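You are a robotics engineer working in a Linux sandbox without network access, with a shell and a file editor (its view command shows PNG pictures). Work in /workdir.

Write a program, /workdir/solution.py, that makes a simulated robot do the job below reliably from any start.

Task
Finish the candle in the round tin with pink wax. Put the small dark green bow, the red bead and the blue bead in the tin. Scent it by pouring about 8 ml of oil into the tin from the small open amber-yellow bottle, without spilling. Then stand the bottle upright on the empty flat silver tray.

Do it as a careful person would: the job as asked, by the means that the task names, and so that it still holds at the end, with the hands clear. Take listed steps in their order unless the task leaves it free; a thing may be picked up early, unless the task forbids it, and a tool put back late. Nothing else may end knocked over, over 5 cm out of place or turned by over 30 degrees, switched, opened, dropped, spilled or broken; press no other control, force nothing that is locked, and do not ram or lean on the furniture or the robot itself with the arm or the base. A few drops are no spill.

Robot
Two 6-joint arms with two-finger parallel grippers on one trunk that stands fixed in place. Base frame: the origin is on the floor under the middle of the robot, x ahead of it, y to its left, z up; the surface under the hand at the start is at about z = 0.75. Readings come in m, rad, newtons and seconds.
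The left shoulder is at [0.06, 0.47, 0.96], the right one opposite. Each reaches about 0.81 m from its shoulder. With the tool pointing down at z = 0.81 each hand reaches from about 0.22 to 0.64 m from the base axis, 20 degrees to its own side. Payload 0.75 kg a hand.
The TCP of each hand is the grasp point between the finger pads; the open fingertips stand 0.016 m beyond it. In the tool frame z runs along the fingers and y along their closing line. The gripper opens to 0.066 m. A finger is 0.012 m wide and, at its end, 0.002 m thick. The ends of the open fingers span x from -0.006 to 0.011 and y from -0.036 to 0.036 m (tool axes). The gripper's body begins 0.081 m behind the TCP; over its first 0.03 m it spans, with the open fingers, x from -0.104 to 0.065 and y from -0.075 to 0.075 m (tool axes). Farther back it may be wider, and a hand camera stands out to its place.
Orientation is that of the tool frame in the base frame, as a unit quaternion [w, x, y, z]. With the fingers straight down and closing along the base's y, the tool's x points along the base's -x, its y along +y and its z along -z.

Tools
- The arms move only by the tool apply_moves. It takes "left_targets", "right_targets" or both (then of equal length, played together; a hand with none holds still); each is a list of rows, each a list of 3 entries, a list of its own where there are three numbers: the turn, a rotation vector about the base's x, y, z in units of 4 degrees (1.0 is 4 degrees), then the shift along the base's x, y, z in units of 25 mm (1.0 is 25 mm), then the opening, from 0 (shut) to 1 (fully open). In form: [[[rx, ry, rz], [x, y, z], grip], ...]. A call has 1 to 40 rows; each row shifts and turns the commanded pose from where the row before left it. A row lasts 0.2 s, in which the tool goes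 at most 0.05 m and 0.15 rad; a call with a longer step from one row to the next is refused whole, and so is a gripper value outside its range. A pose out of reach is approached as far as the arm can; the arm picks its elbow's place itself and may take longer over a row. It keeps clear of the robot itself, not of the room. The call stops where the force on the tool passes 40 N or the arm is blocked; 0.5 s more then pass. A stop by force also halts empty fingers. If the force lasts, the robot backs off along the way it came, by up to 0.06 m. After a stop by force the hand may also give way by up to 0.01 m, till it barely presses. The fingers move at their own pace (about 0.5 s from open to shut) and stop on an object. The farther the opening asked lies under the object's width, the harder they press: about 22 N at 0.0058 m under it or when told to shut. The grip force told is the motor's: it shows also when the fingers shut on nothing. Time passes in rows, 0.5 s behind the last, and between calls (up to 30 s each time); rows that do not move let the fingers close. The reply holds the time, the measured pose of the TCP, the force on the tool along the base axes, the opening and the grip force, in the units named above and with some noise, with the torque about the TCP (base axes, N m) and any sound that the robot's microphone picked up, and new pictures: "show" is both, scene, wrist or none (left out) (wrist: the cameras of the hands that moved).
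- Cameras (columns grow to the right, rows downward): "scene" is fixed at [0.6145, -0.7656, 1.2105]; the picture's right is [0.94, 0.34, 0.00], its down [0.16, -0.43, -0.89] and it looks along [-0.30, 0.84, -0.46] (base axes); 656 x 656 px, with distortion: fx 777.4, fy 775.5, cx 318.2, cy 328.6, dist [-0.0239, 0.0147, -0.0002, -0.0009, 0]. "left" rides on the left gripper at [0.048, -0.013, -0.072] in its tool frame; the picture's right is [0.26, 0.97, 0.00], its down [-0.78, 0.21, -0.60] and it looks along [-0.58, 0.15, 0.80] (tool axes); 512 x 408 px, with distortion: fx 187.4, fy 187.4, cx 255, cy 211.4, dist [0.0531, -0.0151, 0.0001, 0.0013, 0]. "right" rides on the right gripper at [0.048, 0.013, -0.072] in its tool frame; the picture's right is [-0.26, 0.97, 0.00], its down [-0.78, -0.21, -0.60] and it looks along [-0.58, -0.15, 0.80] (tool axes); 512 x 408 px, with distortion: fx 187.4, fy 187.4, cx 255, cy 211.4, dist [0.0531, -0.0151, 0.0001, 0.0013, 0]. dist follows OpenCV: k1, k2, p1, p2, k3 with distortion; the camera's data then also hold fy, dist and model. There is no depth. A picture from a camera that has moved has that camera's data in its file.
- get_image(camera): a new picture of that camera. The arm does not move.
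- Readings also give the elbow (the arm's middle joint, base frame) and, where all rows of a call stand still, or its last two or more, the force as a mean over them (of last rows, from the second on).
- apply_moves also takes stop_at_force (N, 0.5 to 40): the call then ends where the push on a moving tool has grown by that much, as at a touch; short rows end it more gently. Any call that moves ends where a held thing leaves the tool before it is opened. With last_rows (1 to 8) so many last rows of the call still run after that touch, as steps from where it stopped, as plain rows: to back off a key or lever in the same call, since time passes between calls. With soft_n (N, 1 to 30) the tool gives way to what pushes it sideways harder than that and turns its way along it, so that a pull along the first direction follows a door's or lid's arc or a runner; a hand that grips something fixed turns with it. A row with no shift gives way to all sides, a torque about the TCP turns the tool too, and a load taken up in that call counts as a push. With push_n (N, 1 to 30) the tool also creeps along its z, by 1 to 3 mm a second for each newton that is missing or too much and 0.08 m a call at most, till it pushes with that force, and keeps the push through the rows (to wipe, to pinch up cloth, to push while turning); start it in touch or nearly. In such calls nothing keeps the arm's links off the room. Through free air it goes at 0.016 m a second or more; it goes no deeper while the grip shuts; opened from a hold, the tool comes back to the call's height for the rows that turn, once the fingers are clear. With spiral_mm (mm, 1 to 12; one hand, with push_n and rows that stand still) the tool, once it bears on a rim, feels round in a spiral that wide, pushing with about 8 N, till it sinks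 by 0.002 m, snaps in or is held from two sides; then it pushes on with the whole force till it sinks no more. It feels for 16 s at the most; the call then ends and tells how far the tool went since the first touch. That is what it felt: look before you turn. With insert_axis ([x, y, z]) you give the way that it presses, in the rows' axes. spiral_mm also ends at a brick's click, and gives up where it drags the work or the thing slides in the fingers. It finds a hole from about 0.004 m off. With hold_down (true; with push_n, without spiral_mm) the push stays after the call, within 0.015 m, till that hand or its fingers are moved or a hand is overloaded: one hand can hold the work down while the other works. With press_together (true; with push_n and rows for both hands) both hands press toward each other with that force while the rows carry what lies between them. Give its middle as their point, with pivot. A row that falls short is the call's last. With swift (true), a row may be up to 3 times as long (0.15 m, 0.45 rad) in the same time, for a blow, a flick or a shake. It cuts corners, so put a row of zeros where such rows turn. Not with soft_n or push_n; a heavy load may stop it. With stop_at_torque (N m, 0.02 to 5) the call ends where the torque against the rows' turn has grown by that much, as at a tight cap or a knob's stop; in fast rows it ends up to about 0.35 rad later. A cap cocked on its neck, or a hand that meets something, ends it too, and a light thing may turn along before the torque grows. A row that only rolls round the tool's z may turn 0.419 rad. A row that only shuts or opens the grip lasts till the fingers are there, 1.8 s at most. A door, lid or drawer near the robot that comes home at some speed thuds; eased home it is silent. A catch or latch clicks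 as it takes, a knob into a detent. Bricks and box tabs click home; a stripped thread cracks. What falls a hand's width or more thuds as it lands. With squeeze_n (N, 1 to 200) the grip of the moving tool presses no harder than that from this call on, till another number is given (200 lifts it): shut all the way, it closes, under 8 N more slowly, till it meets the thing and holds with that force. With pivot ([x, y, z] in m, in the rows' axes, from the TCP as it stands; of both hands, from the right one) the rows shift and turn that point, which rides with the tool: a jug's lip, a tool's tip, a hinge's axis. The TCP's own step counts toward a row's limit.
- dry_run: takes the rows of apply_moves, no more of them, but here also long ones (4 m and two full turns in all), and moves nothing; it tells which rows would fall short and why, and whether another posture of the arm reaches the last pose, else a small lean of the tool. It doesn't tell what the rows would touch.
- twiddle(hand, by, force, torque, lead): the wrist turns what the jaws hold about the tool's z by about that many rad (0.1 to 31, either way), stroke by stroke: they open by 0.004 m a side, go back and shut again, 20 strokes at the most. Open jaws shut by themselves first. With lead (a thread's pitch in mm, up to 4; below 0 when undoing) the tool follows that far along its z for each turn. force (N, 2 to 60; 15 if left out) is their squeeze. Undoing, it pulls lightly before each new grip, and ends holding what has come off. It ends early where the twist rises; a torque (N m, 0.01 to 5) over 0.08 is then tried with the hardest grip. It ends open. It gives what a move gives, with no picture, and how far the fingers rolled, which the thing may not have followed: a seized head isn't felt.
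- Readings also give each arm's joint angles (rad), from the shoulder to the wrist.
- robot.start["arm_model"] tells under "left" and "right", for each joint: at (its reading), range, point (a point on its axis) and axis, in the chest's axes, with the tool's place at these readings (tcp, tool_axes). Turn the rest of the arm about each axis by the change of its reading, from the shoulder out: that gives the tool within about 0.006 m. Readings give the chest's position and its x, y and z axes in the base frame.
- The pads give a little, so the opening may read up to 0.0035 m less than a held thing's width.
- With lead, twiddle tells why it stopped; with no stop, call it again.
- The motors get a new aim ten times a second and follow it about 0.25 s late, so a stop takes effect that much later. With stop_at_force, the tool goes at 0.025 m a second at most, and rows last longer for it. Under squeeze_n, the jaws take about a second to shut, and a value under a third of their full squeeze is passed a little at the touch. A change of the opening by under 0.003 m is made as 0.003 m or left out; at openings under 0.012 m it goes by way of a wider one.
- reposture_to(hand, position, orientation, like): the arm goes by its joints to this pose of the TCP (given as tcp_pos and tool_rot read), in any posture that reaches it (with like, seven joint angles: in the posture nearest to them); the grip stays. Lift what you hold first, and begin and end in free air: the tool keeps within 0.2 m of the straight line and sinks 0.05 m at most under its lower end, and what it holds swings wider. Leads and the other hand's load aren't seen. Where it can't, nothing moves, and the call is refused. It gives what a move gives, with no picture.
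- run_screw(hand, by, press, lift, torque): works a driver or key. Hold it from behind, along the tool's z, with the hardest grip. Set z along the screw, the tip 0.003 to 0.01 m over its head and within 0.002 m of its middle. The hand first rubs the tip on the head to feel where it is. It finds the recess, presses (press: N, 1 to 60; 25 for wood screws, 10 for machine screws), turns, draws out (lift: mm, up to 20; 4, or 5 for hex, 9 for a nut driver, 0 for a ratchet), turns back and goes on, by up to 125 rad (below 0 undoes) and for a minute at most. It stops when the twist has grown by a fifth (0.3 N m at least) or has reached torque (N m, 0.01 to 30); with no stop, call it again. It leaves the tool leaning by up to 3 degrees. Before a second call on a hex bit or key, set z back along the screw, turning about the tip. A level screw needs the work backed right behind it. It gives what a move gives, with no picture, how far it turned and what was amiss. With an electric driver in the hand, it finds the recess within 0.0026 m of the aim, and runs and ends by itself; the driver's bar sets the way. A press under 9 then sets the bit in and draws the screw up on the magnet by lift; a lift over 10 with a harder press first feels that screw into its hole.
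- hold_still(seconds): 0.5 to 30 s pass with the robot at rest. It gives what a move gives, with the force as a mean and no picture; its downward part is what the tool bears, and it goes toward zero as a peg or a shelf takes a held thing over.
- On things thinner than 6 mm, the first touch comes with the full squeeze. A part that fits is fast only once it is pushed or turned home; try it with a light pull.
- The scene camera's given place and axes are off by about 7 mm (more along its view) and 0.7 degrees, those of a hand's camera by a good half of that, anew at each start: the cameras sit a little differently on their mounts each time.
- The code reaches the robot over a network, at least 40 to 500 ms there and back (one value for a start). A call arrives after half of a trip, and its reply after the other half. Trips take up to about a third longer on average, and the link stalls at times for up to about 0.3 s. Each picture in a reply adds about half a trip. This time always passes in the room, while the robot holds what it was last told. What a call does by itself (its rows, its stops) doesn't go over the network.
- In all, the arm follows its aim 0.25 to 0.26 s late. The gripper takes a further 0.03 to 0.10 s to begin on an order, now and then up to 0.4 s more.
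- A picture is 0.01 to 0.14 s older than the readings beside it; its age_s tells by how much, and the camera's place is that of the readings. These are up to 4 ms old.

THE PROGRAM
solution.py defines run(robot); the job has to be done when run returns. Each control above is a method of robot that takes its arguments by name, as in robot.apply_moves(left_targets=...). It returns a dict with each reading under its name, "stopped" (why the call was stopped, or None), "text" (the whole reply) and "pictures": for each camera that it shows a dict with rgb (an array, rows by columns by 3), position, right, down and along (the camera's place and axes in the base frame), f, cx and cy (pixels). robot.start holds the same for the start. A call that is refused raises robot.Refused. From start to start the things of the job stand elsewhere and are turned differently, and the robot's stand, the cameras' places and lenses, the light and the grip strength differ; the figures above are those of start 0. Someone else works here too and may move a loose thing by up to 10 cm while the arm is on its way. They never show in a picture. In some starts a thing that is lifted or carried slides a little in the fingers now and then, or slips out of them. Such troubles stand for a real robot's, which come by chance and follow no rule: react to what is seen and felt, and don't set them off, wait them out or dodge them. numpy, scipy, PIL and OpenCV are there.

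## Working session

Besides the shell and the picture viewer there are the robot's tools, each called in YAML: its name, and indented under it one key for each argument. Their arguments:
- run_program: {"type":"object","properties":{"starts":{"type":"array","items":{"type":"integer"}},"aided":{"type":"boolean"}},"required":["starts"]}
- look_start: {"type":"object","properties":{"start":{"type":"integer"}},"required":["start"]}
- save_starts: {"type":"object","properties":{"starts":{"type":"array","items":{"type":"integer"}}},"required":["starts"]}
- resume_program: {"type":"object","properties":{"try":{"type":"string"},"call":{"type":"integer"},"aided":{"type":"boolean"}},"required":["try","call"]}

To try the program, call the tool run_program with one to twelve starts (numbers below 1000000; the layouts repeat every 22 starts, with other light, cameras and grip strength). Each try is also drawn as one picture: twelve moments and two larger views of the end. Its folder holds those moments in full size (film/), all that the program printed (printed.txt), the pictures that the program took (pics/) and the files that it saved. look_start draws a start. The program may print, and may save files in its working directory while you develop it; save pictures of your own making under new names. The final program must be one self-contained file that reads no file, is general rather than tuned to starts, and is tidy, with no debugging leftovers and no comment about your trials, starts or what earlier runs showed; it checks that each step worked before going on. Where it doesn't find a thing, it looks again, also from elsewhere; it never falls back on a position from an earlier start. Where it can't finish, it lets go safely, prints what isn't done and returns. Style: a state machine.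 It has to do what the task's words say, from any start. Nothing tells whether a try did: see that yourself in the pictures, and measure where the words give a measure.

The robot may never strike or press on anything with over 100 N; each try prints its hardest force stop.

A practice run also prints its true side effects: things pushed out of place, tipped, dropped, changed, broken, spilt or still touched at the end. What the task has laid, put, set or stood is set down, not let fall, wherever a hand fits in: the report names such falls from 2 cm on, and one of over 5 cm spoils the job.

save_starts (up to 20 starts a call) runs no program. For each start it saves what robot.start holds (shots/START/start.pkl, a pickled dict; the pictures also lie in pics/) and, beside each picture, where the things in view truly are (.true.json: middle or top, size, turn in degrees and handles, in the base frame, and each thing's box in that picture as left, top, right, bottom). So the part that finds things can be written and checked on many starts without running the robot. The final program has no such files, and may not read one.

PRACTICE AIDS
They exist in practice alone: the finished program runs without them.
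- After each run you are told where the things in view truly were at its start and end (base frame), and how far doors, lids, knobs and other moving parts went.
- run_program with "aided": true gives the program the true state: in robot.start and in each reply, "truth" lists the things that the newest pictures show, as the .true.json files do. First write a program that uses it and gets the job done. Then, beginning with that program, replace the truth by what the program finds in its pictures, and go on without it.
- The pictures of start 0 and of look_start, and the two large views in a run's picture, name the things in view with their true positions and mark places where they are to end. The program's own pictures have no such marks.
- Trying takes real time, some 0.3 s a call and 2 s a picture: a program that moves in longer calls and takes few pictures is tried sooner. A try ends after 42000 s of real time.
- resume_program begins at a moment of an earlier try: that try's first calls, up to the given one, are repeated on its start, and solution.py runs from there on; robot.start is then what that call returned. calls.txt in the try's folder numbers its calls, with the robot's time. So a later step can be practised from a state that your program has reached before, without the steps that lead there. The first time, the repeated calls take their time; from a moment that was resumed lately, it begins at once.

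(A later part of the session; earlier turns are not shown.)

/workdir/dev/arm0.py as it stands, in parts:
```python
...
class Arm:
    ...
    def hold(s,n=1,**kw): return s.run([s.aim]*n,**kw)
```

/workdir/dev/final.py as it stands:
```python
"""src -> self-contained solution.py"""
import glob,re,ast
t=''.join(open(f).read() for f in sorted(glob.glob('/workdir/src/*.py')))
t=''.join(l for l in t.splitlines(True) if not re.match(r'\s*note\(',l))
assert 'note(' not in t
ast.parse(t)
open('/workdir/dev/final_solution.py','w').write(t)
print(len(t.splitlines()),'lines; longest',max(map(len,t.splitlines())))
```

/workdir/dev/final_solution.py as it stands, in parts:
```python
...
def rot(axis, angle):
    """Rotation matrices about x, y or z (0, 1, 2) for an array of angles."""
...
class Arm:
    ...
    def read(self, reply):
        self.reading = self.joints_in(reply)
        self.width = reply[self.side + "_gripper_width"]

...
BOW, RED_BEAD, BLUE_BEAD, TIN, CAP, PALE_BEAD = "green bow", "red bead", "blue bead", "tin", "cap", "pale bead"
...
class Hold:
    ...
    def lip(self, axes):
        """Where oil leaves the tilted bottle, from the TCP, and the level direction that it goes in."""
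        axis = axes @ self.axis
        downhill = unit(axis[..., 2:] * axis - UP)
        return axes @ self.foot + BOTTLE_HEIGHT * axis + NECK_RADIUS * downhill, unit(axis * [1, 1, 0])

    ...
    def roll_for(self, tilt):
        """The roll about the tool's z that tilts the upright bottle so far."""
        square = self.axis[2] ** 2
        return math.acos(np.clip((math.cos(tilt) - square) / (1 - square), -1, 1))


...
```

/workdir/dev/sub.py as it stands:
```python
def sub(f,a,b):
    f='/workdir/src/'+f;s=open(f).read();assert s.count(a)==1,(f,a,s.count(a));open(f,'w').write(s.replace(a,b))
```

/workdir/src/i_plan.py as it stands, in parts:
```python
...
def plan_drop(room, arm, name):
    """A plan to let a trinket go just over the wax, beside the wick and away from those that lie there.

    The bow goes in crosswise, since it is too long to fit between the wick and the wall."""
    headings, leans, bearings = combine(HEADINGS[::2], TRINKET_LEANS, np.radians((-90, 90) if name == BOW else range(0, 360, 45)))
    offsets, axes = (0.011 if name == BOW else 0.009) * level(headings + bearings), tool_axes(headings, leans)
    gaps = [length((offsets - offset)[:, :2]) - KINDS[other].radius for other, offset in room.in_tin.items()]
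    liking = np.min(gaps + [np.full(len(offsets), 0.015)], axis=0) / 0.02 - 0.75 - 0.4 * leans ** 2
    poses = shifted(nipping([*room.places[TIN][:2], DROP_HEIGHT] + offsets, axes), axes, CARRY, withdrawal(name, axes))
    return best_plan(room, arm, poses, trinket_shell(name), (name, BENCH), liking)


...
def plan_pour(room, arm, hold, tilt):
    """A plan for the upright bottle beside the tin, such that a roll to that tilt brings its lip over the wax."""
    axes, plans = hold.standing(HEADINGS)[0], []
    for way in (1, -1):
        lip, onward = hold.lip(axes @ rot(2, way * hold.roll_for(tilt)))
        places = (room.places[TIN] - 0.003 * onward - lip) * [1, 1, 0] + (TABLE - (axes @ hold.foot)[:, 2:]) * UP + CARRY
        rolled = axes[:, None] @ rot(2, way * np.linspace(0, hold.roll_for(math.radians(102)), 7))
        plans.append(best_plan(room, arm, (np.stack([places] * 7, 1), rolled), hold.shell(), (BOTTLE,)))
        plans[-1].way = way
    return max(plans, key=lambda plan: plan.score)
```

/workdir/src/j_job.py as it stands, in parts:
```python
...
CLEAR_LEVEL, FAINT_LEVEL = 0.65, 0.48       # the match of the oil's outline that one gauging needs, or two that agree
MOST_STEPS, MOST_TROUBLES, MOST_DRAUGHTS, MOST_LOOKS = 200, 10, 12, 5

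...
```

```bash
cd /workdir/dev && cat > ed.py <<'EOF'
from sub import sub
sub('i_plan.py', "(0.011 if name == BOW else 0.009)", "(0.011 if name == BOW else 0.010)")
sub('i_plan.py', """        lip, onward = hold.lip(axes @ rot(2, way * hold.roll_for(tilt)))
        places = (room.places[TIN] - 0.003 * onward - lip)""", """        lip, onward = hold.lip(axes @ rot(2, way * hold.roll_for(tilt)))
        places = (room.places[TIN] - 0.001 * onward - lip)""")
sub('j_job.py', "= 200, 10, 12, 5", "= 200, 10, 16, 5")
EOF
python3 ed.py && sh mk.sh && python3 final.py && cp final_solution.py ../solution.py && wc -l ../solution.py && grep -n "note(\|open(\|pickle\|truth" ../solution.py; python3 -c "import ast;ast.parse(open('/workdir/solution.py').read())"; cat ../src/h_oil.py
```

```text
1486 lines; longest 139
1486 ../solution.py
# ---------------------------------------------------------------------------------------------
# The bottle in the hand

ML_PER_METRE = 885                  # what the bottle's body holds for its height
MENISCUS = 0.0025                   # how far oil stands over the lip before it runs
BOTTLE_LEAN = math.radians(55)      # lets the hand's camera see the bottle from the side
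BOTTLE_GRIP, BOTTLE_AHEAD = 0.039, 0.0045       # the TCP over its foot, and its axis ahead of the TCP


@dataclass
class Hold:
    """The foot and the axis of the bottle in the tool frame."""
    foot: np.ndarray
    axis: np.ndarray

    @property
    def slipping(self):
        """Whether the fingers have come near the neck or the bottle has swung far."""
        return -self.foot @ self.axis > BOTTLE_GRIP + 0.011 or self.axis @ PLAIN_HOLD.axis < math.cos(0.18)

    def shell(self):
        aside = unit(np.cross(self.axis, [0, 1, 0]))
        ring = BOTTLE_RADIUS * level(np.arange(8) * math.pi / 4)[:, :2] @ [aside, np.cross(self.axis, aside)]
        return np.vstack([hand_shell(2 * BOTTLE_RADIUS)] + [self.foot + h * self.axis + ring for h in np.linspace(0, BOTTLE_HEIGHT, 4)])

    def standing(self, headings):
        """Tool axes that have the bottle upright, and the TCP's place from its foot."""
        axes = tool_axes(headings, math.acos(-self.axis[2]))
        return axes, -axes @ self.foot

    def lip(self, axes):
        """Where oil leaves the tilted bottle, from the TCP, and the level direction that it goes in."""
        axis = axes @ self.axis
        downhill = unit(axis[..., 2:] * axis - UP)
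        return axes @ self.foot + BOTTLE_HEIGHT * axis + NECK_RADIUS * downhill, unit(axis * [1, 1, 0])

    def tilt(self, axes):
        return math.acos(np.clip((axes @ self.axis)[2], -1, 1))

    def roll_for(self, tilt):
        """The roll about the tool's z that tilts the upright bottle so far."""
        square = self.axis[2] ** 2
        return math.acos(np.clip((math.cos(tilt) - square) / (1 - square), -1, 1))


PLAIN_HOLD = Hold(tool_axes(0, BOTTLE_LEAN).T @ [BOTTLE_AHEAD, 0, -BOTTLE_GRIP], tool_axes(0, BOTTLE_LEAN).T @ UP)


def kept_at(tilt):
    """How much the bottle can hold at this tilt."""
    step = 2e-4
    heights, across = np.meshgrid(np.arange(BOTTLE_FLOOR, BOTTLE_HEIGHT, step), np.arange(-BORE, BORE, step))
    chords = 2 * np.sqrt((np.interp(heights, [0.048, 0.053], [BORE, NECK_BORE]) ** 2 - across ** 2).clip(0))
    wet = (heights - BOTTLE_HEIGHT) * math.cos(tilt) + (across + NECK_BORE) * math.sin(tilt) < MENISCUS
    return chords[wet].sum() * step ** 2 / (math.pi * BORE ** 2) * ML_PER_METRE


def tilt_keeping(volume):
    """The tilt at which the bottle holds just this much."""
    tilts = np.radians(np.arange(115, 20, -1.0))
    return np.interp(volume, [kept_at(tilt) for tilt in tilts], tilts)


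def bottle_arcs(eye, foot, axis, height, radius, side):
    """Arcs on the near (side 1) or far (-1) side of bottles, with the way to the foot on their left as seen from `eye`."""
    toward, aside, _ = around_bottle(eye, foot, axis)
    angles = np.linspace(1.15, -1.15, 17)[:, None]
    return (foot + height * axis)[:, None] + radius * (side * np.cos(angles) * toward + np.sin(angles) * aside)


def fit_hold(view, hold, spread):
    """The bottle's pose in the tool frame from close by, and how well it matches.

    `spread` is how far it may be from `hold`: shifted onward, aside and up, and tipped onward and aside."""
    frame = np.array([np.cross([0, 1, 0], hold.axis), [0, 1, 0], hold.axis])

    def poses(trials):
        tipped = trials[:, 3:] @ frame[:2]
        return hold.foot + trials[:, :3] @ frame - BOTTLE_GRIP * tipped, unit(hold.axis + tipped)

    def score(trials, coarse):
        foot, axis = poses(trials)
        foot, axis, gap = view.from_tool(foot), axis @ view.tool[1].T, 1.2 + 3 * coarse
        sides = np.tanh(-view.across(view.amber, bottle_outline(view.place, foot, axis), gap) / 0.2)
        mouth = np.tanh(-view.across(view.yellow, bottle_arcs(view.place, foot, axis, BOTTLE_HEIGHT, NECK_RADIUS, -1), gap) / 0.12)
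        base = np.tanh(view.across(view.amber, bottle_arcs(view.place, foot, axis, 0, BORE, 1), gap) / 0.2)
        return 0.6 * sides.mean(-1) + 0.1 * mouth.mean(-1) + 0.3 * base.mean(-1) - 0.006 * ((trials / spread) ** 2).sum(-1)

    best, match = search(score, np.zeros(5), spread, 11, 700)
    foot, axis = poses(best[None])
    return Hold(foot[0], axis[0]), match


def find_hold(view):
    """How the bottle sits in the fingers, however far it has slid, and how well that matches."""
    fits = [fit_hold(view, Hold(PLAIN_HOLD.foot - slid * PLAIN_HOLD.axis, PLAIN_HOLD.axis),
                     np.array([0.004, 0.001, 0.004, 0.08, 0.012])) for slid in np.arange(0, 0.035, 0.006)]
    return fit_hold(view, max(fits, key=lambda fit: fit[1])[0], np.array([0.002, 0.0005, 0.002, 0.04, 0.005]))


def oil_volume(views, hold, most):
    """How much the upright bottle holds, from the outline of the oil's surface, and how clear that is."""
    volumes, match = np.arange(0.5, most, 0.08), 0
    for view in views:
        middles = view.from_tool(hold.foot + np.outer(BOTTLE_FLOOR + volumes / ML_PER_METRE, hold.axis))
        near, far = (view.across(np.log(view.colour + 0.05), bottle_arcs(view.place, middles, UP, 0, BORE, side), 1.0)
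                     for side in (1, -1))
        match = match + (2 * np.tanh(near[..., 1:].mean(-1) / 0.15) + np.tanh(length(far) / 0.2)).mean(-1) / 3 / len(views)
    best = match.argmax()
    weights = (match - 0.7 * match[best]).clip(0) * (np.abs(volumes - volumes[best]) < 1.2)
    return weights @ volumes / (weights.sum() + 1e-9), match[best]
```

run_program:
  starts: [99,100,101,102,103,104,105,106,107,108,109,110]
  aided: false

```text
start 99: the program ran to its end; ended at 379 s after 178 calls; force stops 0; side effects: none; picture: runs/029_start99/film.png
truly, at the start (base frame, m): green resin bow middle [0.339, -0.075, 0.752], turned -179.0 degrees; candle tin middle [0.568, -0.003, 0.763], turned -45.0 degrees; red glass bead middle [0.269, -0.066, 0.757], turned 44.0 degrees; blue glass bead middle [0.384, -0.174, 0.757], turned -80.0 degrees; yellow fragrance oil bottle middle [0.461, 0.138, 0.783], turned 101.0 degrees; cooling tray middle [0.356, 0.327, 0.756], turned -129.0 degrees; yellow fragrance oil bottle cap middle [0.36, 0.01, 0.757], turned -90.0 degrees; white glass bead middle [0.48, -0.21, 0.757], turned -90.0 degrees; hot plate dial middle [0.625, 0.079, 0.778], turned to 0.0 degrees (shut 0.0, open 243.0); steel stirring spoon middle [0.678, 0.111, 0.858], turned 28.0 degrees; steel melting pot middle [0.669, 0.129, 0.85], turned -97.0 degrees
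truly, at the end (base frame, m): candle tin middle [0.571, -0.013, 0.763], turned -43.0 degrees; red glass bead middle [0.562, -0.005, 0.761], turned 157.0 degrees; blue glass bead middle [0.559, -0.022, 0.76], turned -82.0 degrees; yellow fragrance oil bottle middle [0.373, 0.318, 0.787], turned 132.0 degrees; cooling tray middle [0.356, 0.327, 0.756], turned -129.0 degrees; white glass bead middle [0.48, -0.21, 0.757], turned -90.0 degrees; glue gun plug middle [0.613, 0.583, 0.757], turned -70.0 degrees; green socket button middle [0.685, 0.454, 0.781], slid to -0.0 (shut 0.0, open 0.003); glue gun cord middle [0.676, 0.473, 0.763]
truly, parts that move: hot plate dial turns from 0 (shut) to 243 (open) degrees: 0 at the start, 0 to 0 on the way, 0 at the end; blue socket button slides from 0 (shut) to 3 (open) mm: -0 at the start, -0 to -0 on the way, -0 at the end; yellow socket button slides from 0 (shut) to 3 (open) mm: -0 at the start, -0 to -0 on the way, -0 at the end; green socket button slides from 0 (shut) to 3 (open) mm: -0 at the start, -0 to -0 on the way, -0 at the end; tweezers leaf turns from 6 (shut) to 0 (open) degrees: -0 at the start, -0 to -0 on the way, -0 at the end; red socket button slides from 0 (shut) to 3 (open) mm: -0 at the start, -0 to -0 on the way, -0 at the end
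7.8 ml of 8 ml of oil are poured

start 100: the program ran to its end; ended at 367 s after 220 calls; force stops 0; side effects: none; picture: runs/029_start100/film.png
truly, at the start (base frame, m): green resin bow middle [0.509, -0.351, 0.752], turned 69.0 degrees; candle tin middle [0.574, -0.16, 0.763], turned -108.0 degrees; red glass bead middle [0.272, -0.158, 0.757], turned -11.0 degrees; blue glass bead middle [0.409, -0.151, 0.757], turned 113.0 degrees; yellow fragrance oil bottle middle [0.564, -0.011, 0.783], turned -120.0 degrees; cooling tray middle [0.476, 0.197, 0.756], turned 98.0 degrees; yellow fragrance oil bottle cap middle [0.36, -0.09, 0.757], turned -90.0 degrees; white glass bead middle [0.48, -0.31, 0.757], turned -90.0 degrees; hot plate dial middle [0.625, -0.021, 0.778], turned to 0.0 degrees (shut 0.0, open 243.0); steel stirring spoon middle [0.678, 0.011, 0.858], turned 28.0 degrees
truly, at the end (base frame, m): candle tin middle [0.571, -0.164, 0.763], turned -108.0 degrees; red glass bead middle [0.579, -0.165, 0.761], turned -36.0 degrees; blue glass bead middle [0.561, -0.173, 0.761], turned 177.0 degrees; yellow fragrance oil bottle middle [0.414, 0.164, 0.787], turned -109.0 degrees; cooling tray middle [0.476, 0.197, 0.756], turned 98.0 degrees; white glass bead middle [0.48, -0.31, 0.757], turned -90.0 degrees; glue gun plug middle [0.613, 0.482, 0.757], turned -70.0 degrees; kitchen scale tare button middle [0.539, 0.725, 0.769], slid to -0.0 (shut 0.0, open 0.002); yellow fragrance oil bottle cap middle [0.36, -0.09, 0.757], turned -90.0 degrees; steel tweezers middle [0.668, -0.408, 0.754], turned 1.0 degrees; tweezers leaf middle [0.655, -0.4, 0.755], turned to -0.0 degrees (shut 6.0, open 0.0)
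truly, parts that move: hot plate dial turns from 0 (shut) to 243 (open) degrees: 0 at the start, 0 to 0 on the way, 0 at the end; tweezers leaf turns from 6 (shut) to 0 (open) degrees: -0 at the start, -0 to -0 on the way, -0 at the end; blue socket button slides from 0 (shut) to 3 (open) mm: -0 at the start, -0 to -0 on the way, -0 at the end; yellow socket button slides from 0 (shut) to 3 (open) mm: -0 at the start, -0 to -0 on the way, -0 at the end; green socket button slides from 0 (shut) to 3 (open) mm: -0 at the start, -0 to -0 on the way, -0 at the end; red socket button slides from 0 (shut) to 3 (open) mm: -0 at the start, -0 to -0 on the way, -0 at the end; kitchen scale tare button slides from 0 (shut) to 2 (open) mm: -0 at the start, -0 to -0 on the way, -0 at the end
approach: the bottle is out of reach
7.5 ml of 8 ml of oil are poured

start 101: the program ran to its end; ended at 442 s after 283 calls; force stops 0; side effects: none; picture: runs/029_start101/film.png
truly, at the start (base frame, m): green resin bow middle [0.467, -0.367, 0.752], turned 7.0 degrees; candle tin middle [0.494, -0.128, 0.763], turned 163.0 degrees; red glass bead middle [0.488, -0.235, 0.757], turned 54.0 degrees; blue glass bead middle [0.446, -0.243, 0.757], turned 137.0 degrees; yellow fragrance oil bottle middle [0.557, 0.005, 0.783], turned -161.0 degrees; cooling tray middle [0.339, 0.263, 0.756], turned -165.0 degrees; yellow fragrance oil bottle cap middle [0.36, -0.09, 0.757], turned -90.0 degrees; white glass bead middle [0.48, -0.31, 0.757], turned -90.0 degrees; hot plate dial middle [0.625, -0.021, 0.778], turned to 0.0 degrees (shut 0.0, open 243.0); steel stirring spoon middle [0.678, 0.011, 0.858], turned 28.0 degrees; steel melting pot middle [0.669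, 0.029, 0.85], turned -97.0 degrees; blue socket button middle [0.676, 0.242, 0.781], slid to -0.0 (shut 0.0, open 0.003); hot plate middle [0.71, 0.016, 0.785], turned -91.0 degrees; hot plate plug middle [0.712, 0.22, 0.791], turned -95.0 degrees; tweezers leaf middle [0.655, -0.4, 0.755], turned to -0.0 degrees (shut 6.0, open 0.0); steel tweezers middle [0.668, -0.408, 0.754], turned 1.0 degrees
truly, at the end (base frame, m): candle tin middle [0.494, -0.13, 0.763], turned 160.0 degrees; red glass bead middle [0.483, -0.122, 0.761], turned 14.0 degrees; blue glass bead middle [0.482, -0.138, 0.761], turned 170.0 degrees; yellow fragrance oil bottle middle [0.332, 0.196, 0.787], turned -136.0 degrees; cooling tray middle [0.339, 0.263, 0.756], turned -165.0 degrees; white glass bead middle [0.48, -0.31, 0.757], turned -90.0 degrees; glue gun plug middle [0.613, 0.482, 0.757], turned -70.0 degrees; kitchen scale tare button middle [0.539, 0.725, 0.769], slid to -0.0 (shut 0.0, open 0.002); steel tweezers middle [0.668, -0.408, 0.754], turned 1.0 degrees; tweezers leaf middle [0.655, -0.4, 0.755], turned to -0.0 degrees (shut 6.0, open 0.0); yellow fragrance oil bottle cap middle [0.36, -0.09, 0.757], turned -90.0 degrees
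truly, parts that move: hot plate dial turns from 0 (shut) to 243 (open) degrees: 0 at the start, 0 to 0 on the way, 0 at the end; blue socket button slides from 0 (shut) to 3 (open) mm: -0 at the start, -0 to -0 on the way, -0 at the end; tweezers leaf turns from 6 (shut) to 0 (open) degrees: -0 at the start, -0 to -0 on the way, -0 at the end; yellow socket button slides from 0 (shut) to 3 (open) mm: -0 at the start, -0 to -0 on the way, -0 at the end; green socket button slides from 0 (shut) to 3 (open) mm: -0 at the start, -0 to -0 on the way, -0 at the end; red socket button slides from 0 (shut) to 3 (open) mm: -0 at the start, -0 to -0 on the way, -0 at the end; kitchen scale tare button slides from 0 (shut) to 2 (open) mm: -0 at the start, -0 to -0 on the way, -0 at the end; pink table drawer slides from 0 (shut) to 210 (open) mm: 0 at the start, 0 to 0 on the way, 0 at the end
nip: the green bow is not seen
nip: the green bow is not seen
7.6 ml of 8 ml of oil are poured

start 102: the program ran to its end; ended at 455 s after 232 calls; force stops 0; side effects: none; picture: runs/029_start102/film.png
truly, at the start (base frame, m): green resin bow middle [0.468, -0.261, 0.752], turned -14.0 degrees; candle tin middle [0.441, -0.149, 0.763], turned -92.0 degrees; red glass bead middle [0.281, -0.143, 0.757], turned 143.0 degrees; blue glass bead middle [0.567, -0.284, 0.757], turned 98.0 degrees; yellow fragrance oil bottle middle [0.33, -0.015, 0.783], turned -35.0 degrees; cooling tray middle [0.463, 0.155, 0.756], turned 92.0 degrees; white glass bead middle [0.48, -0.31, 0.757], turned -90.0 degrees; yellow fragrance oil bottle cap middle [0.36, -0.09, 0.757], turned -90.0 degrees; tweezers leaf middle [0.655, -0.399, 0.755], turned to -0.0 degrees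 (shut 6.0, open 0.0); steel tweezers middle [0.668, -0.408, 0.754], turned 1.0 degrees; hot plate dial middle [0.625, -0.021, 0.778], turned to 0.0 degrees (shut 0.0, open 243.0); steel stirring spoon middle [0.678, 0.011, 0.858], turned 28.0 degrees; steel melting pot middle [0.669, 0.029, 0.85], turned -97.0 degrees; hot plate middle [0.71, 0.016, 0.785], turned -91.0 degrees
truly, at the end (base frame, m): candle tin middle [0.441, -0.15, 0.763], turned -93.0 degrees; red glass bead middle [0.449, -0.137, 0.761], turned 102.0 degrees; blue glass bead middle [0.429, -0.143, 0.761], turned 132.0 degrees; yellow fragrance oil bottle middle [0.396, 0.132, 0.787], turned -91.0 degrees; cooling tray middle [0.463, 0.155, 0.756], turned 92.0 degrees; white glass bead middle [0.48, -0.31, 0.757], turned -90.0 degrees; steel tweezers middle [0.668, -0.408, 0.754], turned 1.0 degrees; tweezers leaf middle [0.655, -0.399, 0.755], turned to -0.0 degrees (shut 6.0, open 0.0); yellow fragrance oil bottle cap middle [0.36, -0.09, 0.757], turned -90.0 degrees
truly, parts that move: tweezers leaf turns from 6 (shut) to 0 (open) degrees: -0 at the start, -0 to -0 on the way, -0 at the end; hot plate dial turns from 0 (shut) to 243 (open) degrees: 0 at the start, 0 to 0 on the way, 0 at the end; blue socket button slides from 0 (shut) to 3 (open) mm: -0 at the start, -0 to -0 on the way, -0 at the end; yellow socket button slides from 0 (shut) to 3 (open) mm: -0 at the start, -0 to -0 on the way, -0 at the end; green socket button slides from 0 (shut) to 3 (open) mm: -0 at the start, -0 to -0 on the way, -0 at the end; red socket button slides from 0 (shut) to 3 (open) mm: -0 at the start, -0 to -0 on the way, -0 at the end; pink table drawer slides from 0 (shut) to 210 (open) mm: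 0 at the start, 0 to 0 on the way, 0 at the end
nip: the green bow has moved
8.1 ml of 8 ml of oil are poured

start 103: the program ran to its end; ended at 624 s after 335 calls; force stops 0; side effects: none; picture: runs/029_start103/film.png
truly, at the start (base frame, m): green resin bow middle [0.619, -0.225, 0.752], turned -50.0 degrees; candle tin middle [0.492, -0.105, 0.763], turned -52.0 degrees; red glass bead middle [0.371, -0.1, 0.757], turned -115.0 degrees; blue glass bead middle [0.61, -0.129, 0.757], turned 148.0 degrees; yellow fragrance oil bottle middle [0.57, 0.089, 0.783], turned -44.0 degrees; cooling tray middle [0.39, 0.119, 0.756], turned 3.0 degrees; yellow fragrance oil bottle cap middle [0.41, -0.04, 0.757], turned -90.0 degrees; hot plate dial middle [0.675, 0.029, 0.778], turned to 0.0 degrees (shut 0.0, open 243.0); steel stirring spoon middle [0.728, 0.061, 0.858], turned 28.0 degrees; steel melting pot middle [0.719, 0.079, 0.85], turned -97.0 degrees
truly, at the end (base frame, m): candle tin middle [0.491, -0.107, 0.763], turned -56.0 degrees; red glass bead middle [0.503, -0.105, 0.761], turned -102.0 degrees; blue glass bead middle [0.489, -0.094, 0.761], turned 147.0 degrees; yellow fragrance oil bottle middle [0.395, 0.121, 0.787], turned -36.0 degrees; cooling tray middle [0.39, 0.118, 0.756], turned 3.0 degrees; white glass bead middle [0.53, -0.26, 0.757], turned -90.0 degrees; glue gun plug middle [0.663, 0.532, 0.757], turned -70.0 degrees
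truly, parts that move: hot plate dial turns from 0 (shut) to 243 (open) degrees: 0 at the start, 0 to 0 on the way, 0 at the end; yellow socket button slides from 0 (shut) to 3 (open) mm: -0 at the start, -0 to -0 on the way, -0 at the end; green socket button slides from 0 (shut) to 3 (open) mm: -0 at the start, -0 to -0 on the way, -0 at the end; red socket button slides from 0 (shut) to 3 (open) mm: -0 at the start, -0 to -0 on the way, -0 at the end; blue socket button slides from 0 (shut) to 3 (open) mm: -0 at the start, -0 to -0 on the way, -0 at the end; tweezers leaf turns from 6 (shut) to 0 (open) degrees: -0 at the start, -0 to -0 on the way, -0 at the end
nip: the right arm stopped: stopped in row 4 (right hand): the held thing left the tool; the commanded pose is now the measured one
nip: the right arm stopped: stopped in row 3 (right hand): the held thing left the tool; the commanded pose is now the measured one
8.1 ml of 8 ml of oil are poured

start 104: the program ran to its end; ended at 342 s after 171 calls; force stops 0; side effects: none; picture: runs/029_start104/film.png
truly, at the start (base frame, m): green resin bow middle [0.366, -0.166, 0.752], turned -166.0 degrees; candle tin middle [0.422, -0.105, 0.763], turned 35.0 degrees; red glass bead middle [0.442, -0.215, 0.757], turned 138.0 degrees; blue glass bead middle [0.581, -0.082, 0.757], turned 137.0 degrees; yellow fragrance oil bottle middle [0.372, 0.0, 0.783], turned -4.0 degrees; cooling tray middle [0.415, 0.17, 0.756], turned -17.0 degrees; white glass bead middle [0.43, -0.26, 0.757], turned -90.0 degrees; yellow fragrance oil bottle cap middle [0.31, -0.04, 0.757], turned -90.0 degrees; tweezers leaf middle [0.605, -0.35, 0.755], turned to -0.0 degrees (shut 6.0, open 0.0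); steel tweezers middle [0.618, -0.358, 0.754], turned 1.0 degrees; curled wax shaving middle [0.674, -0.323, 0.751], turned 78.0 degrees; curled wax shaving middle [0.687, -0.319, 0.751], turned 26.0 degrees; hot plate dial middle [0.575, 0.029, 0.778], turned to 0.0 degrees (shut 0.0, open 243.0); steel stirring spoon middle [0.628, 0.061, 0.858], turned 28.0 degrees; steel melting pot middle [0.619, 0.079, 0.85], turned -97.0 degrees; pink glass bead middle [0.744, -0.383, 0.757], turned -50.0 degrees
truly, at the end (base frame, m): candle tin middle [0.421, -0.104, 0.763], turned 37.0 degrees; red glass bead middle [0.418, -0.09, 0.761], turned -167.0 degrees; blue glass bead middle [0.43, -0.1, 0.761], turned 126.0 degrees; yellow fragrance oil bottle middle [0.414, 0.173, 0.787], turned -29.0 degrees; cooling tray middle [0.415, 0.17, 0.756], turned -17.0 degrees; white glass bead middle [0.43, -0.26, 0.757], turned -90.0 degrees; glue gun plug middle [0.563, 0.532, 0.757], turned -70.0 degrees; green socket button middle [0.635, 0.404, 0.781], slid to -0.0 (shut 0.0, open 0.003); red socket button middle [0.64, 0.461, 0.781], slid to -0.0 (shut 0.0, open 0.003); steel tweezers middle [0.618, -0.358, 0.754], turned 1.0 degrees; glue gun cord middle [0.626, 0.423, 0.763]; tweezers leaf middle [0.605, -0.35, 0.755], turned to -0.0 degrees (shut 6.0, open 0.0); yellow socket button middle [0.631, 0.349, 0.781], slid to -0.0 (shut 0.0, open 0.003); orange socket button middle [0.644, 0.517, 0.781], slid to -0.0 (shut 0.0, open 0.003); power strip middle [0.654, 0.408, 0.765], turned -95.0 degrees; kitchen scale tare button middle [0.489, 0.775, 0.769], slid to -0.0 (shut 0.0, open 0.002)
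truly, parts that move: tweezers leaf turns from 6 (shut) to 0 (open) degrees: -0 at the start, -0 to -0 on the way, -0 at the end; hot plate dial turns from 0 (shut) to 243 (open) degrees: 0 at the start, 0 to 0 on the way, 0 at the end; blue socket button slides from 0 (shut) to 3 (open) mm: -0 at the start, -0 to -0 on the way, -0 at the end; yellow socket button slides from 0 (shut) to 3 (open) mm: -0 at the start, -0 to -0 on the way, -0 at the end; green socket button slides from 0 (shut) to 3 (open) mm: -0 at the start, -0 to -0 on the way, -0 at the end; kitchen scale tare button slides from 0 (shut) to 2 (open) mm: -0 at the start, -0 to -0 on the way, -0 at the end; red socket button slides from 0 (shut) to 3 (open) mm: -0 at the start, -0 to -0 on the way, -0 at the end; orange socket button slides from 0 (shut) to 3 (open) mm: -0 at the start, -0 to -0 on the way, -0 at the end
7.5 ml of 8 ml of oil are poured

start 105: the program ran to its end; ended at 364 s after 212 calls; force stops 0; side effects: none; picture: runs/029_start105/film.png
truly, at the start (base frame, m): green resin bow middle [0.384, -0.289, 0.752], turned 176.0 degrees; candle tin middle [0.587, -0.189, 0.763], turned -11.0 degrees; red glass bead middle [0.317, -0.228, 0.757], turned -132.0 degrees; blue glass bead middle [0.574, -0.286, 0.757], turned -35.0 degrees; yellow fragrance oil bottle middle [0.568, -0.06, 0.783], turned 11.0 degrees; cooling tray middle [0.474, 0.094, 0.756], turned 88.0 degrees; white glass bead middle [0.48, -0.31, 0.757], turned -90.0 degrees; yellow fragrance oil bottle cap middle [0.36, -0.09, 0.757], turned -90.0 degrees; tweezers leaf middle [0.655, -0.4, 0.755], turned to -0.0 degrees (shut 6.0, open 0.0); steel tweezers middle [0.668, -0.408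, 0.754], turned 1.0 degrees; hot plate dial middle [0.625, -0.021, 0.778], turned to 0.0 degrees (shut 0.0, open 243.0); steel stirring spoon middle [0.678, 0.011, 0.858], turned 28.0 degrees; steel melting pot middle [0.669, 0.029, 0.85], turned -97.0 degrees; hot plate middle [0.71, 0.016, 0.785], turned -91.0 degrees
truly, at the end (base frame, m): candle tin middle [0.585, -0.189, 0.763], turned -6.0 degrees; red glass bead middle [0.58, -0.198, 0.761], turned 169.0 degrees; blue glass bead middle [0.595, -0.179, 0.761], turned -150.0 degrees; yellow fragrance oil bottle middle [0.404, 0.1, 0.787], turned 90.0 degrees; cooling tray middle [0.474, 0.094, 0.756], turned 88.0 degrees; white glass bead middle [0.48, -0.31, 0.757], turned -90.0 degrees; steel tweezers middle [0.668, -0.408, 0.754], turned 1.0 degrees; tweezers leaf middle [0.655, -0.4, 0.755], turned to -0.0 degrees (shut 6.0, open 0.0); yellow fragrance oil bottle cap middle [0.36, -0.09, 0.757], turned -90.0 degrees
truly, parts that move: tweezers leaf turns from 6 (shut) to 0 (open) degrees: -0 at the start, -0 to -0 on the way, -0 at the end; hot plate dial turns from 0 (shut) to 243 (open) degrees: 0 at the start, 0 to 0 on the way, 0 at the end; blue socket button slides from 0 (shut) to 3 (open) mm: -0 at the start, -0 to -0 on the way, -0 at the end; yellow socket button slides from 0 (shut) to 3 (open) mm: -0 at the start, -0 to -0 on the way, -0 at the end; green socket button slides from 0 (shut) to 3 (open) mm: -0 at the start, -0 to -0 on the way, -0 at the end; red socket button slides from 0 (shut) to 3 (open) mm: -0 at the start, -0 to -0 on the way, -0 at the end; orange socket button slides from 0 (shut) to 3 (open) mm: -0 at the start, -0 to -0 on the way, -0 at the end
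nip: the green bow has moved
7.5 ml of 8 ml of oil are poured

start 106: the program ran to its end; ended at 340 s after 215 calls; force stops 0; side effects: none; picture: runs/029_start106/film.png
truly, at the start (base frame, m): green resin bow middle [0.376, -0.289, 0.752], turned 40.0 degrees; candle tin middle [0.542, -0.12, 0.763], turned -38.0 degrees; red glass bead middle [0.254, -0.19, 0.757], turned 42.0 degrees; blue glass bead middle [0.402, -0.149, 0.757], turned -180.0 degrees; yellow fragrance oil bottle middle [0.442, 0.042, 0.783], turned 41.0 degrees; cooling tray middle [0.457, 0.197, 0.756], turned 56.0 degrees; yellow fragrance oil bottle cap middle [0.36, -0.04, 0.757], turned -90.0 degrees; hot plate dial middle [0.625, 0.029, 0.778], turned to 0.0 degrees (shut 0.0, open 243.0); steel stirring spoon middle [0.678, 0.061, 0.858], turned 28.0 degrees; steel melting pot middle [0.669, 0.079, 0.85], turned -97.0 degrees; white glass bead middle [0.48, -0.26, 0.757], turned -90.0 degrees; hot plate middle [0.71, 0.066, 0.785], turned -91.0 degrees
truly, at the end (base frame, m): candle tin middle [0.542, -0.119, 0.763], turned -37.0 degrees; red glass bead middle [0.543, -0.112, 0.761], turned -43.0 degrees; blue glass bead middle [0.53, -0.119, 0.761], turned 93.0 degrees; yellow fragrance oil bottle middle [0.462, 0.2, 0.787], turned 89.0 degrees; cooling tray middle [0.457, 0.197, 0.756], turned 56.0 degrees; white glass bead middle [0.48, -0.26, 0.757], turned -90.0 degrees; glue gun plug middle [0.613, 0.532, 0.757], turned -70.0 degrees; green socket button middle [0.685, 0.404, 0.781], slid to -0.0 (shut 0.0, open 0.003); glue gun cord middle [0.676, 0.423, 0.763]; red socket button middle [0.69, 0.461, 0.781], slid to -0.0 (shut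 0.0, open 0.003)
truly, parts that move: hot plate dial turns from 0 (shut) to 243 (open) degrees: 0 at the start, 0 to 0 on the way, 0 at the end; tweezers leaf turns from 6 (shut) to 0 (open) degrees: -0 at the start, -0 to -0 on the way, -0 at the end; blue socket button slides from 0 (shut) to 3 (open) mm: -0 at the start, -0 to -0 on the way, -0 at the end; yellow socket button slides from 0 (shut) to 3 (open) mm: -0 at the start, -0 to -0 on the way, -0 at the end; green socket button slides from 0 (shut) to 3 (open) mm: -0 at the start, -0 to -0 on the way, -0 at the end; red socket button slides from 0 (shut) to 3 (open) mm: -0 at the start, -0 to -0 on the way, -0 at the end
7.4 ml of 8 ml of oil are poured

start 107: the program ran to its end; ended at 308 s after 201 calls; force stops 0; side effects: none; picture: runs/029_start107/film.png
truly, at the start (base frame, m): green resin bow middle [0.453, -0.216, 0.752], turned -25.0 degrees; candle tin middle [0.523, -0.135, 0.763], turned -20.0 degrees; red glass bead middle [0.384, -0.238, 0.757], turned -16.0 degrees; blue glass bead middle [0.612, -0.324, 0.757], turned -40.0 degrees; yellow fragrance oil bottle middle [0.494, -0.043, 0.783], turned 32.0 degrees; cooling tray middle [0.37, 0.274, 0.756], turned 125.0 degrees; white glass bead middle [0.48, -0.31, 0.757], turned -90.0 degrees; yellow fragrance oil bottle cap middle [0.36, -0.09, 0.757], turned -90.0 degrees; hot plate dial middle [0.625, -0.021, 0.778], turned to 0.0 degrees (shut 0.0, open 243.0); steel stirring spoon middle [0.678, 0.011, 0.858], turned 28.0 degrees; tweezers leaf middle [0.655, -0.4, 0.755], turned to -0.0 degrees (shut 6.0, open 0.0); steel tweezers middle [0.668, -0.408, 0.754], turned 1.0 degrees; steel melting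 pot middle [0.669, 0.029, 0.85], turned -97.0 degrees; blue socket button middle [0.676, 0.242, 0.781], slid to -0.0 (shut 0.0, open 0.003); hot plate middle [0.71, 0.016, 0.785], turned -91.0 degrees; hot plate plug middle [0.712, 0.22, 0.791], turned -95.0 degrees
truly, at the end (base frame, m): candle tin middle [0.521, -0.137, 0.763], turned -18.0 degrees; red glass bead middle [0.52, -0.13, 0.76], turned -2.0 degrees; blue glass bead middle [0.534, -0.142, 0.761], turned -32.0 degrees; yellow fragrance oil bottle middle [0.372, 0.276, 0.787], turned 108.0 degrees; cooling tray middle [0.37, 0.274, 0.756], turned 125.0 degrees; white glass bead middle [0.48, -0.31, 0.757], turned -90.0 degrees; glue gun plug middle [0.613, 0.482, 0.757], turned -70.0 degrees; kitchen scale tare button middle [0.539, 0.725, 0.769], slid to -0.0 (shut 0.0, open 0.002); steel tweezers middle [0.668, -0.408, 0.754], turned 1.0 degrees; yellow fragrance oil bottle cap middle [0.36, -0.09, 0.757], turned -90.0 degrees; tweezers leaf middle [0.655, -0.4, 0.755], turned to -0.0 degrees (shut 6.0, open 0.0); red socket button middle [0.69, 0.411, 0.781], slid to -0.0 (shut 0.0, open 0.003)
truly, parts that move: hot plate dial turns from 0 (shut) to 243 (open) degrees: 0 at the start, 0 to 0 on the way, 0 at the end; tweezers leaf turns from 6 (shut) to 0 (open) degrees: -0 at the start, -0 to -0 on the way, -0 at the end; blue socket button slides from 0 (shut) to 3 (open) mm: -0 at the start, -0 to -0 on the way, -0 at the end; yellow socket button slides from 0 (shut) to 3 (open) mm: -0 at the start, -0 to -0 on the way, -0 at the end; green socket button slides from 0 (shut) to 3 (open) mm: -0 at the start, -0 to -0 on the way, -0 at the end; red socket button slides from 0 (shut) to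 3 (open) mm: -0 at the start, -0 to -0 on the way, -0 at the end; kitchen scale tare button slides from 0 (shut) to 2 (open) mm: -0 at the start, -0 to -0 on the way, -0 at the end; orange socket button slides from 0 (shut) to 3 (open) mm: -0 at the start, -0 to -0 on the way, -0 at the end
8.2 ml of 8 ml of oil are poured

start 108: the program ran to its end; ended at 288 s after 175 calls; force stops 0; side effects: none; picture: runs/029_start108/film.png
truly, at the start (base frame, m): green resin bow middle [0.534, -0.217, 0.752], turned 160.0 degrees; candle tin middle [0.516, -0.06, 0.763], turned 149.0 degrees; red glass bead middle [0.342, -0.239, 0.757], turned 46.0 degrees; blue glass bead middle [0.602, -0.198, 0.757], turned 117.0 degrees; yellow fragrance oil bottle middle [0.526, 0.041, 0.783], turned -99.0 degrees; cooling tray middle [0.473, 0.316, 0.756], turned 42.0 degrees; yellow fragrance oil bottle cap middle [0.41, -0.04, 0.757], turned -90.0 degrees; white glass bead middle [0.53, -0.26, 0.757], turned -90.0 degrees; hot plate dial middle [0.675, 0.029, 0.778], turned to 0.0 degrees (shut 0.0, open 243.0); steel stirring spoon middle [0.728, 0.061, 0.858], turned 28.0 degrees; tweezers leaf middle [0.705, -0.35, 0.755], turned to -0.0 degrees (shut 6.0, open 0.0); steel tweezers middle [0.718, -0.358, 0.754], turned 1.0 degrees; steel melting pot middle [0.719, 0.079, 0.85], turned -97.0 degrees
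truly, at the end (base frame, m): candle tin middle [0.516, -0.061, 0.763], turned 150.0 degrees; red glass bead middle [0.522, -0.049, 0.761], turned 85.0 degrees; blue glass bead middle [0.505, -0.058, 0.761], turned 172.0 degrees; yellow fragrance oil bottle middle [0.475, 0.32, 0.787], turned -8.0 degrees; cooling tray middle [0.473, 0.316, 0.756], turned 42.0 degrees; white glass bead middle [0.53, -0.26, 0.757], turned -90.0 degrees; glue gun plug middle [0.663, 0.532, 0.757], turned -70.0 degrees
truly, parts that move: hot plate dial turns from 0 (shut) to 243 (open) degrees: 0 at the start, 0 to 0 on the way, 0 at the end; tweezers leaf turns from 6 (shut) to 0 (open) degrees: -0 at the start, -0 to -0 on the way, -0 at the end; blue socket button slides from 0 (shut) to 3 (open) mm: -0 at the start, -0 to -0 on the way, -0 at the end; yellow socket button slides from 0 (shut) to 3 (open) mm: -0 at the start, -0 to -0 on the way, -0 at the end; green socket button slides from 0 (shut) to 3 (open) mm: -0 at the start, -0 to -0 on the way, -0 at the end; red socket button slides from 0 (shut) to 3 (open) mm: -0 at the start, -0 to -0 on the way, -0 at the end; orange socket button slides from 0 (shut) to 3 (open) mm: -0 at the start, -0 to -0 on the way, -0 at the end
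8.5 ml of 8 ml of oil are poured

start 109: the program ran to its end; ended at 298 s after 187 calls; force stops 0; side effects: none; picture: runs/029_start109/film.png
truly, at the start (base frame, m): green resin bow middle [0.34, -0.2, 0.752], turned 115.0 degrees; candle tin middle [0.496, -0.1, 0.763], turned -43.0 degrees; red glass bead middle [0.419, -0.003, 0.757], turned 165.0 degrees; blue glass bead middle [0.571, -0.247, 0.757], turned -138.0 degrees; yellow fragrance oil bottle middle [0.552, -0.021, 0.783], turned 36.0 degrees; cooling tray middle [0.327, 0.209, 0.756], turned 15.0 degrees; yellow fragrance oil bottle cap middle [0.36, -0.04, 0.757], turned -90.0 degrees; hot plate dial middle [0.625, 0.029, 0.778], turned to 0.0 degrees (shut 0.0, open 243.0); steel stirring spoon middle [0.678, 0.061, 0.858], turned 28.0 degrees; white glass bead middle [0.48, -0.26, 0.757], turned -90.0 degrees; steel melting pot middle [0.669, 0.079, 0.85], turned -97.0 degrees; hot plate middle [0.71, 0.066, 0.785], turned -91.0 degrees; blue socket button middle [0.676, 0.292, 0.781], slid to -0.0 (shut 0.0, open 0.003); hot plate plug middle [0.712, 0.27, 0.791], turned -95.0 degrees
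truly, at the end (base frame, m): green resin bow middle [0.495, -0.094, 0.756], turned 175.0 degrees; candle tin middle [0.493, -0.107, 0.763], turned -41.0 degrees; red glass bead middle [0.486, -0.119, 0.761], turned 149.0 degrees; blue glass bead middle [0.501, -0.117, 0.761], turned -142.0 degrees; yellow fragrance oil bottle middle [0.35, 0.145, 0.787], turned 117.0 degrees; cooling tray middle [0.327, 0.209, 0.756], turned 15.0 degrees; white glass bead middle [0.48, -0.26, 0.757], turned -90.0 degrees
truly, parts that move: hot plate dial turns from 0 (shut) to 243 (open) degrees: 0 at the start, 0 to 0 on the way, 0 at the end; blue socket button slides from 0 (shut) to 3 (open) mm: -0 at the start, -0 to -0 on the way, -0 at the end; tweezers leaf turns from 6 (shut) to 0 (open) degrees: -0 at the start, -0 to -0 on the way, -0 at the end; yellow socket button slides from 0 (shut) to 3 (open) mm: -0 at the start, -0 to -0 on the way, -0 at the end; green socket button slides from 0 (shut) to 3 (open) mm: -0 at the start, -0 to -0 on the way, -0 at the end
8.0 ml of 8 ml of oil are poured

start 110: the program ran to its end; ended at 354 s after 198 calls; force stops 0; side effects: none; picture: runs/029_start110/film.png
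truly, at the start (base frame, m): green resin bow middle [0.487, -0.269, 0.752], turned -42.0 degrees; candle tin middle [0.537, -0.193, 0.763], turned 66.0 degrees; red glass bead middle [0.297, -0.093, 0.757], turned 19.0 degrees; blue glass bead middle [0.529, -0.322, 0.757], turned 5.0 degrees; yellow fragrance oil bottle middle [0.405, -0.031, 0.783], turned -56.0 degrees; cooling tray middle [0.412, 0.181, 0.756], turned 101.0 degrees; yellow fragrance oil bottle cap middle [0.36, -0.09, 0.757], turned -90.0 degrees; white glass bead middle [0.48, -0.31, 0.757], turned -90.0 degrees; hot plate dial middle [0.625, -0.021, 0.778], turned to 0.0 degrees (shut 0.0, open 243.0); steel stirring spoon middle [0.678, 0.011, 0.858], turned 28.0 degrees; steel melting pot middle [0.669, 0.029, 0.85], turned -97.0 degrees; tweezers leaf middle [0.655, -0.4, 0.755], turned to -0.0 degrees (shut 6.0, open 0.0); steel tweezers middle [0.668, -0.408, 0.754], turned 1.0 degrees; hot plate middle [0.71, 0.016, 0.785], turned -91.0 degrees; blue socket button middle [0.676, 0.242, 0.781], slid to -0.0 (shut 0.0, open 0.003); hot plate plug middle [0.712, 0.22, 0.791], turned -95.0 degrees
truly, at the end (base frame, m): green resin bow middle [0.531, -0.201, 0.756], turned -31.0 degrees; candle tin middle [0.536, -0.194, 0.763], turned 65.0 degrees; red glass bead middle [0.641, -0.079, 0.757], turned 5.0 degrees; blue glass bead middle [0.529, -0.322, 0.757], turned 5.0 degrees; yellow fragrance oil bottle middle [0.405, -0.031, 0.783], turned -56.0 degrees; cooling tray middle [0.412, 0.181, 0.756], turned 101.0 degrees; hot plate dial middle [0.625, -0.021, 0.778], turned to 0.0 degrees (shut 0.0, open 243.0); steel stirring spoon middle [0.678, 0.011, 0.858], turned 28.0 degrees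; hot plate middle [0.71, 0.016, 0.785], turned -91.0 degrees; steel melting pot middle [0.669, 0.029, 0.85], turned -97.0 degrees; silicone heart mould middle [0.806, -0.204, 0.766], turned -86.0 degrees; orange paintbrush middle [0.886, 0.009, 0.848], turned -99.0 degrees; yellow fragrance oil bottle cap middle [0.36, -0.09, 0.757], turned -90.0 degrees; white glass bead middle [0.48, -0.31, 0.757], turned -90.0 degrees; brush mug middle [0.928, 0.0, 0.8], turned -90.0 degrees; bag of wax granules middle [0.938, -0.131, 0.786]
truly, parts that move: hot plate dial turns from 0 (shut) to 243 (open) degrees: 0 at the start, 0 to 0 on the way, 0 at the end; tweezers leaf turns from 6 (shut) to 0 (open) degrees: -0 at the start, -0 to -0 on the way, -0 at the end; blue socket button slides from 0 (shut) to 3 (open) mm: -0 at the start, -0 to -0 on the way, -0 at the end; yellow socket button slides from 0 (shut) to 3 (open) mm: -0 at the start, -0 to -0 on the way, -0 at the end; green socket button slides from 0 (shut) to 3 (open) mm: -0 at the start, -0 to -0 on the way, -0 at the end; red socket button slides from 0 (shut) to 3 (open) mm: -0 at the start, -0 to -0 on the way, -0 at the end; orange socket button slides from 0 (shut) to 3 (open) mm: -0 at the start, -0 to -0 on the way, -0 at the end; kitchen scale tare button slides from 0 (shut) to 2 (open) mm: -0 at the start, -0 to -0 on the way, -0 at the end
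drop: the red bead is not seen in the tin
approach: the red bead is out of reach
nip: the right arm does not reach there
recover: the right arm does not reach there
recover: the right arm does not reach there
recover: the right arm does not reach there
recover: the right arm does not reach there
recover: the right arm does not reach there
recover: the right arm does not reach there
recover: the right arm does not reach there
give_up: the right arm does not reach there
not done: the red bead is not in the tin
not done: the blue bead is not in the tin
not done: 0.0 ml of 8 ml of oil are poured
not done: the bottle does not stand on the tray
```

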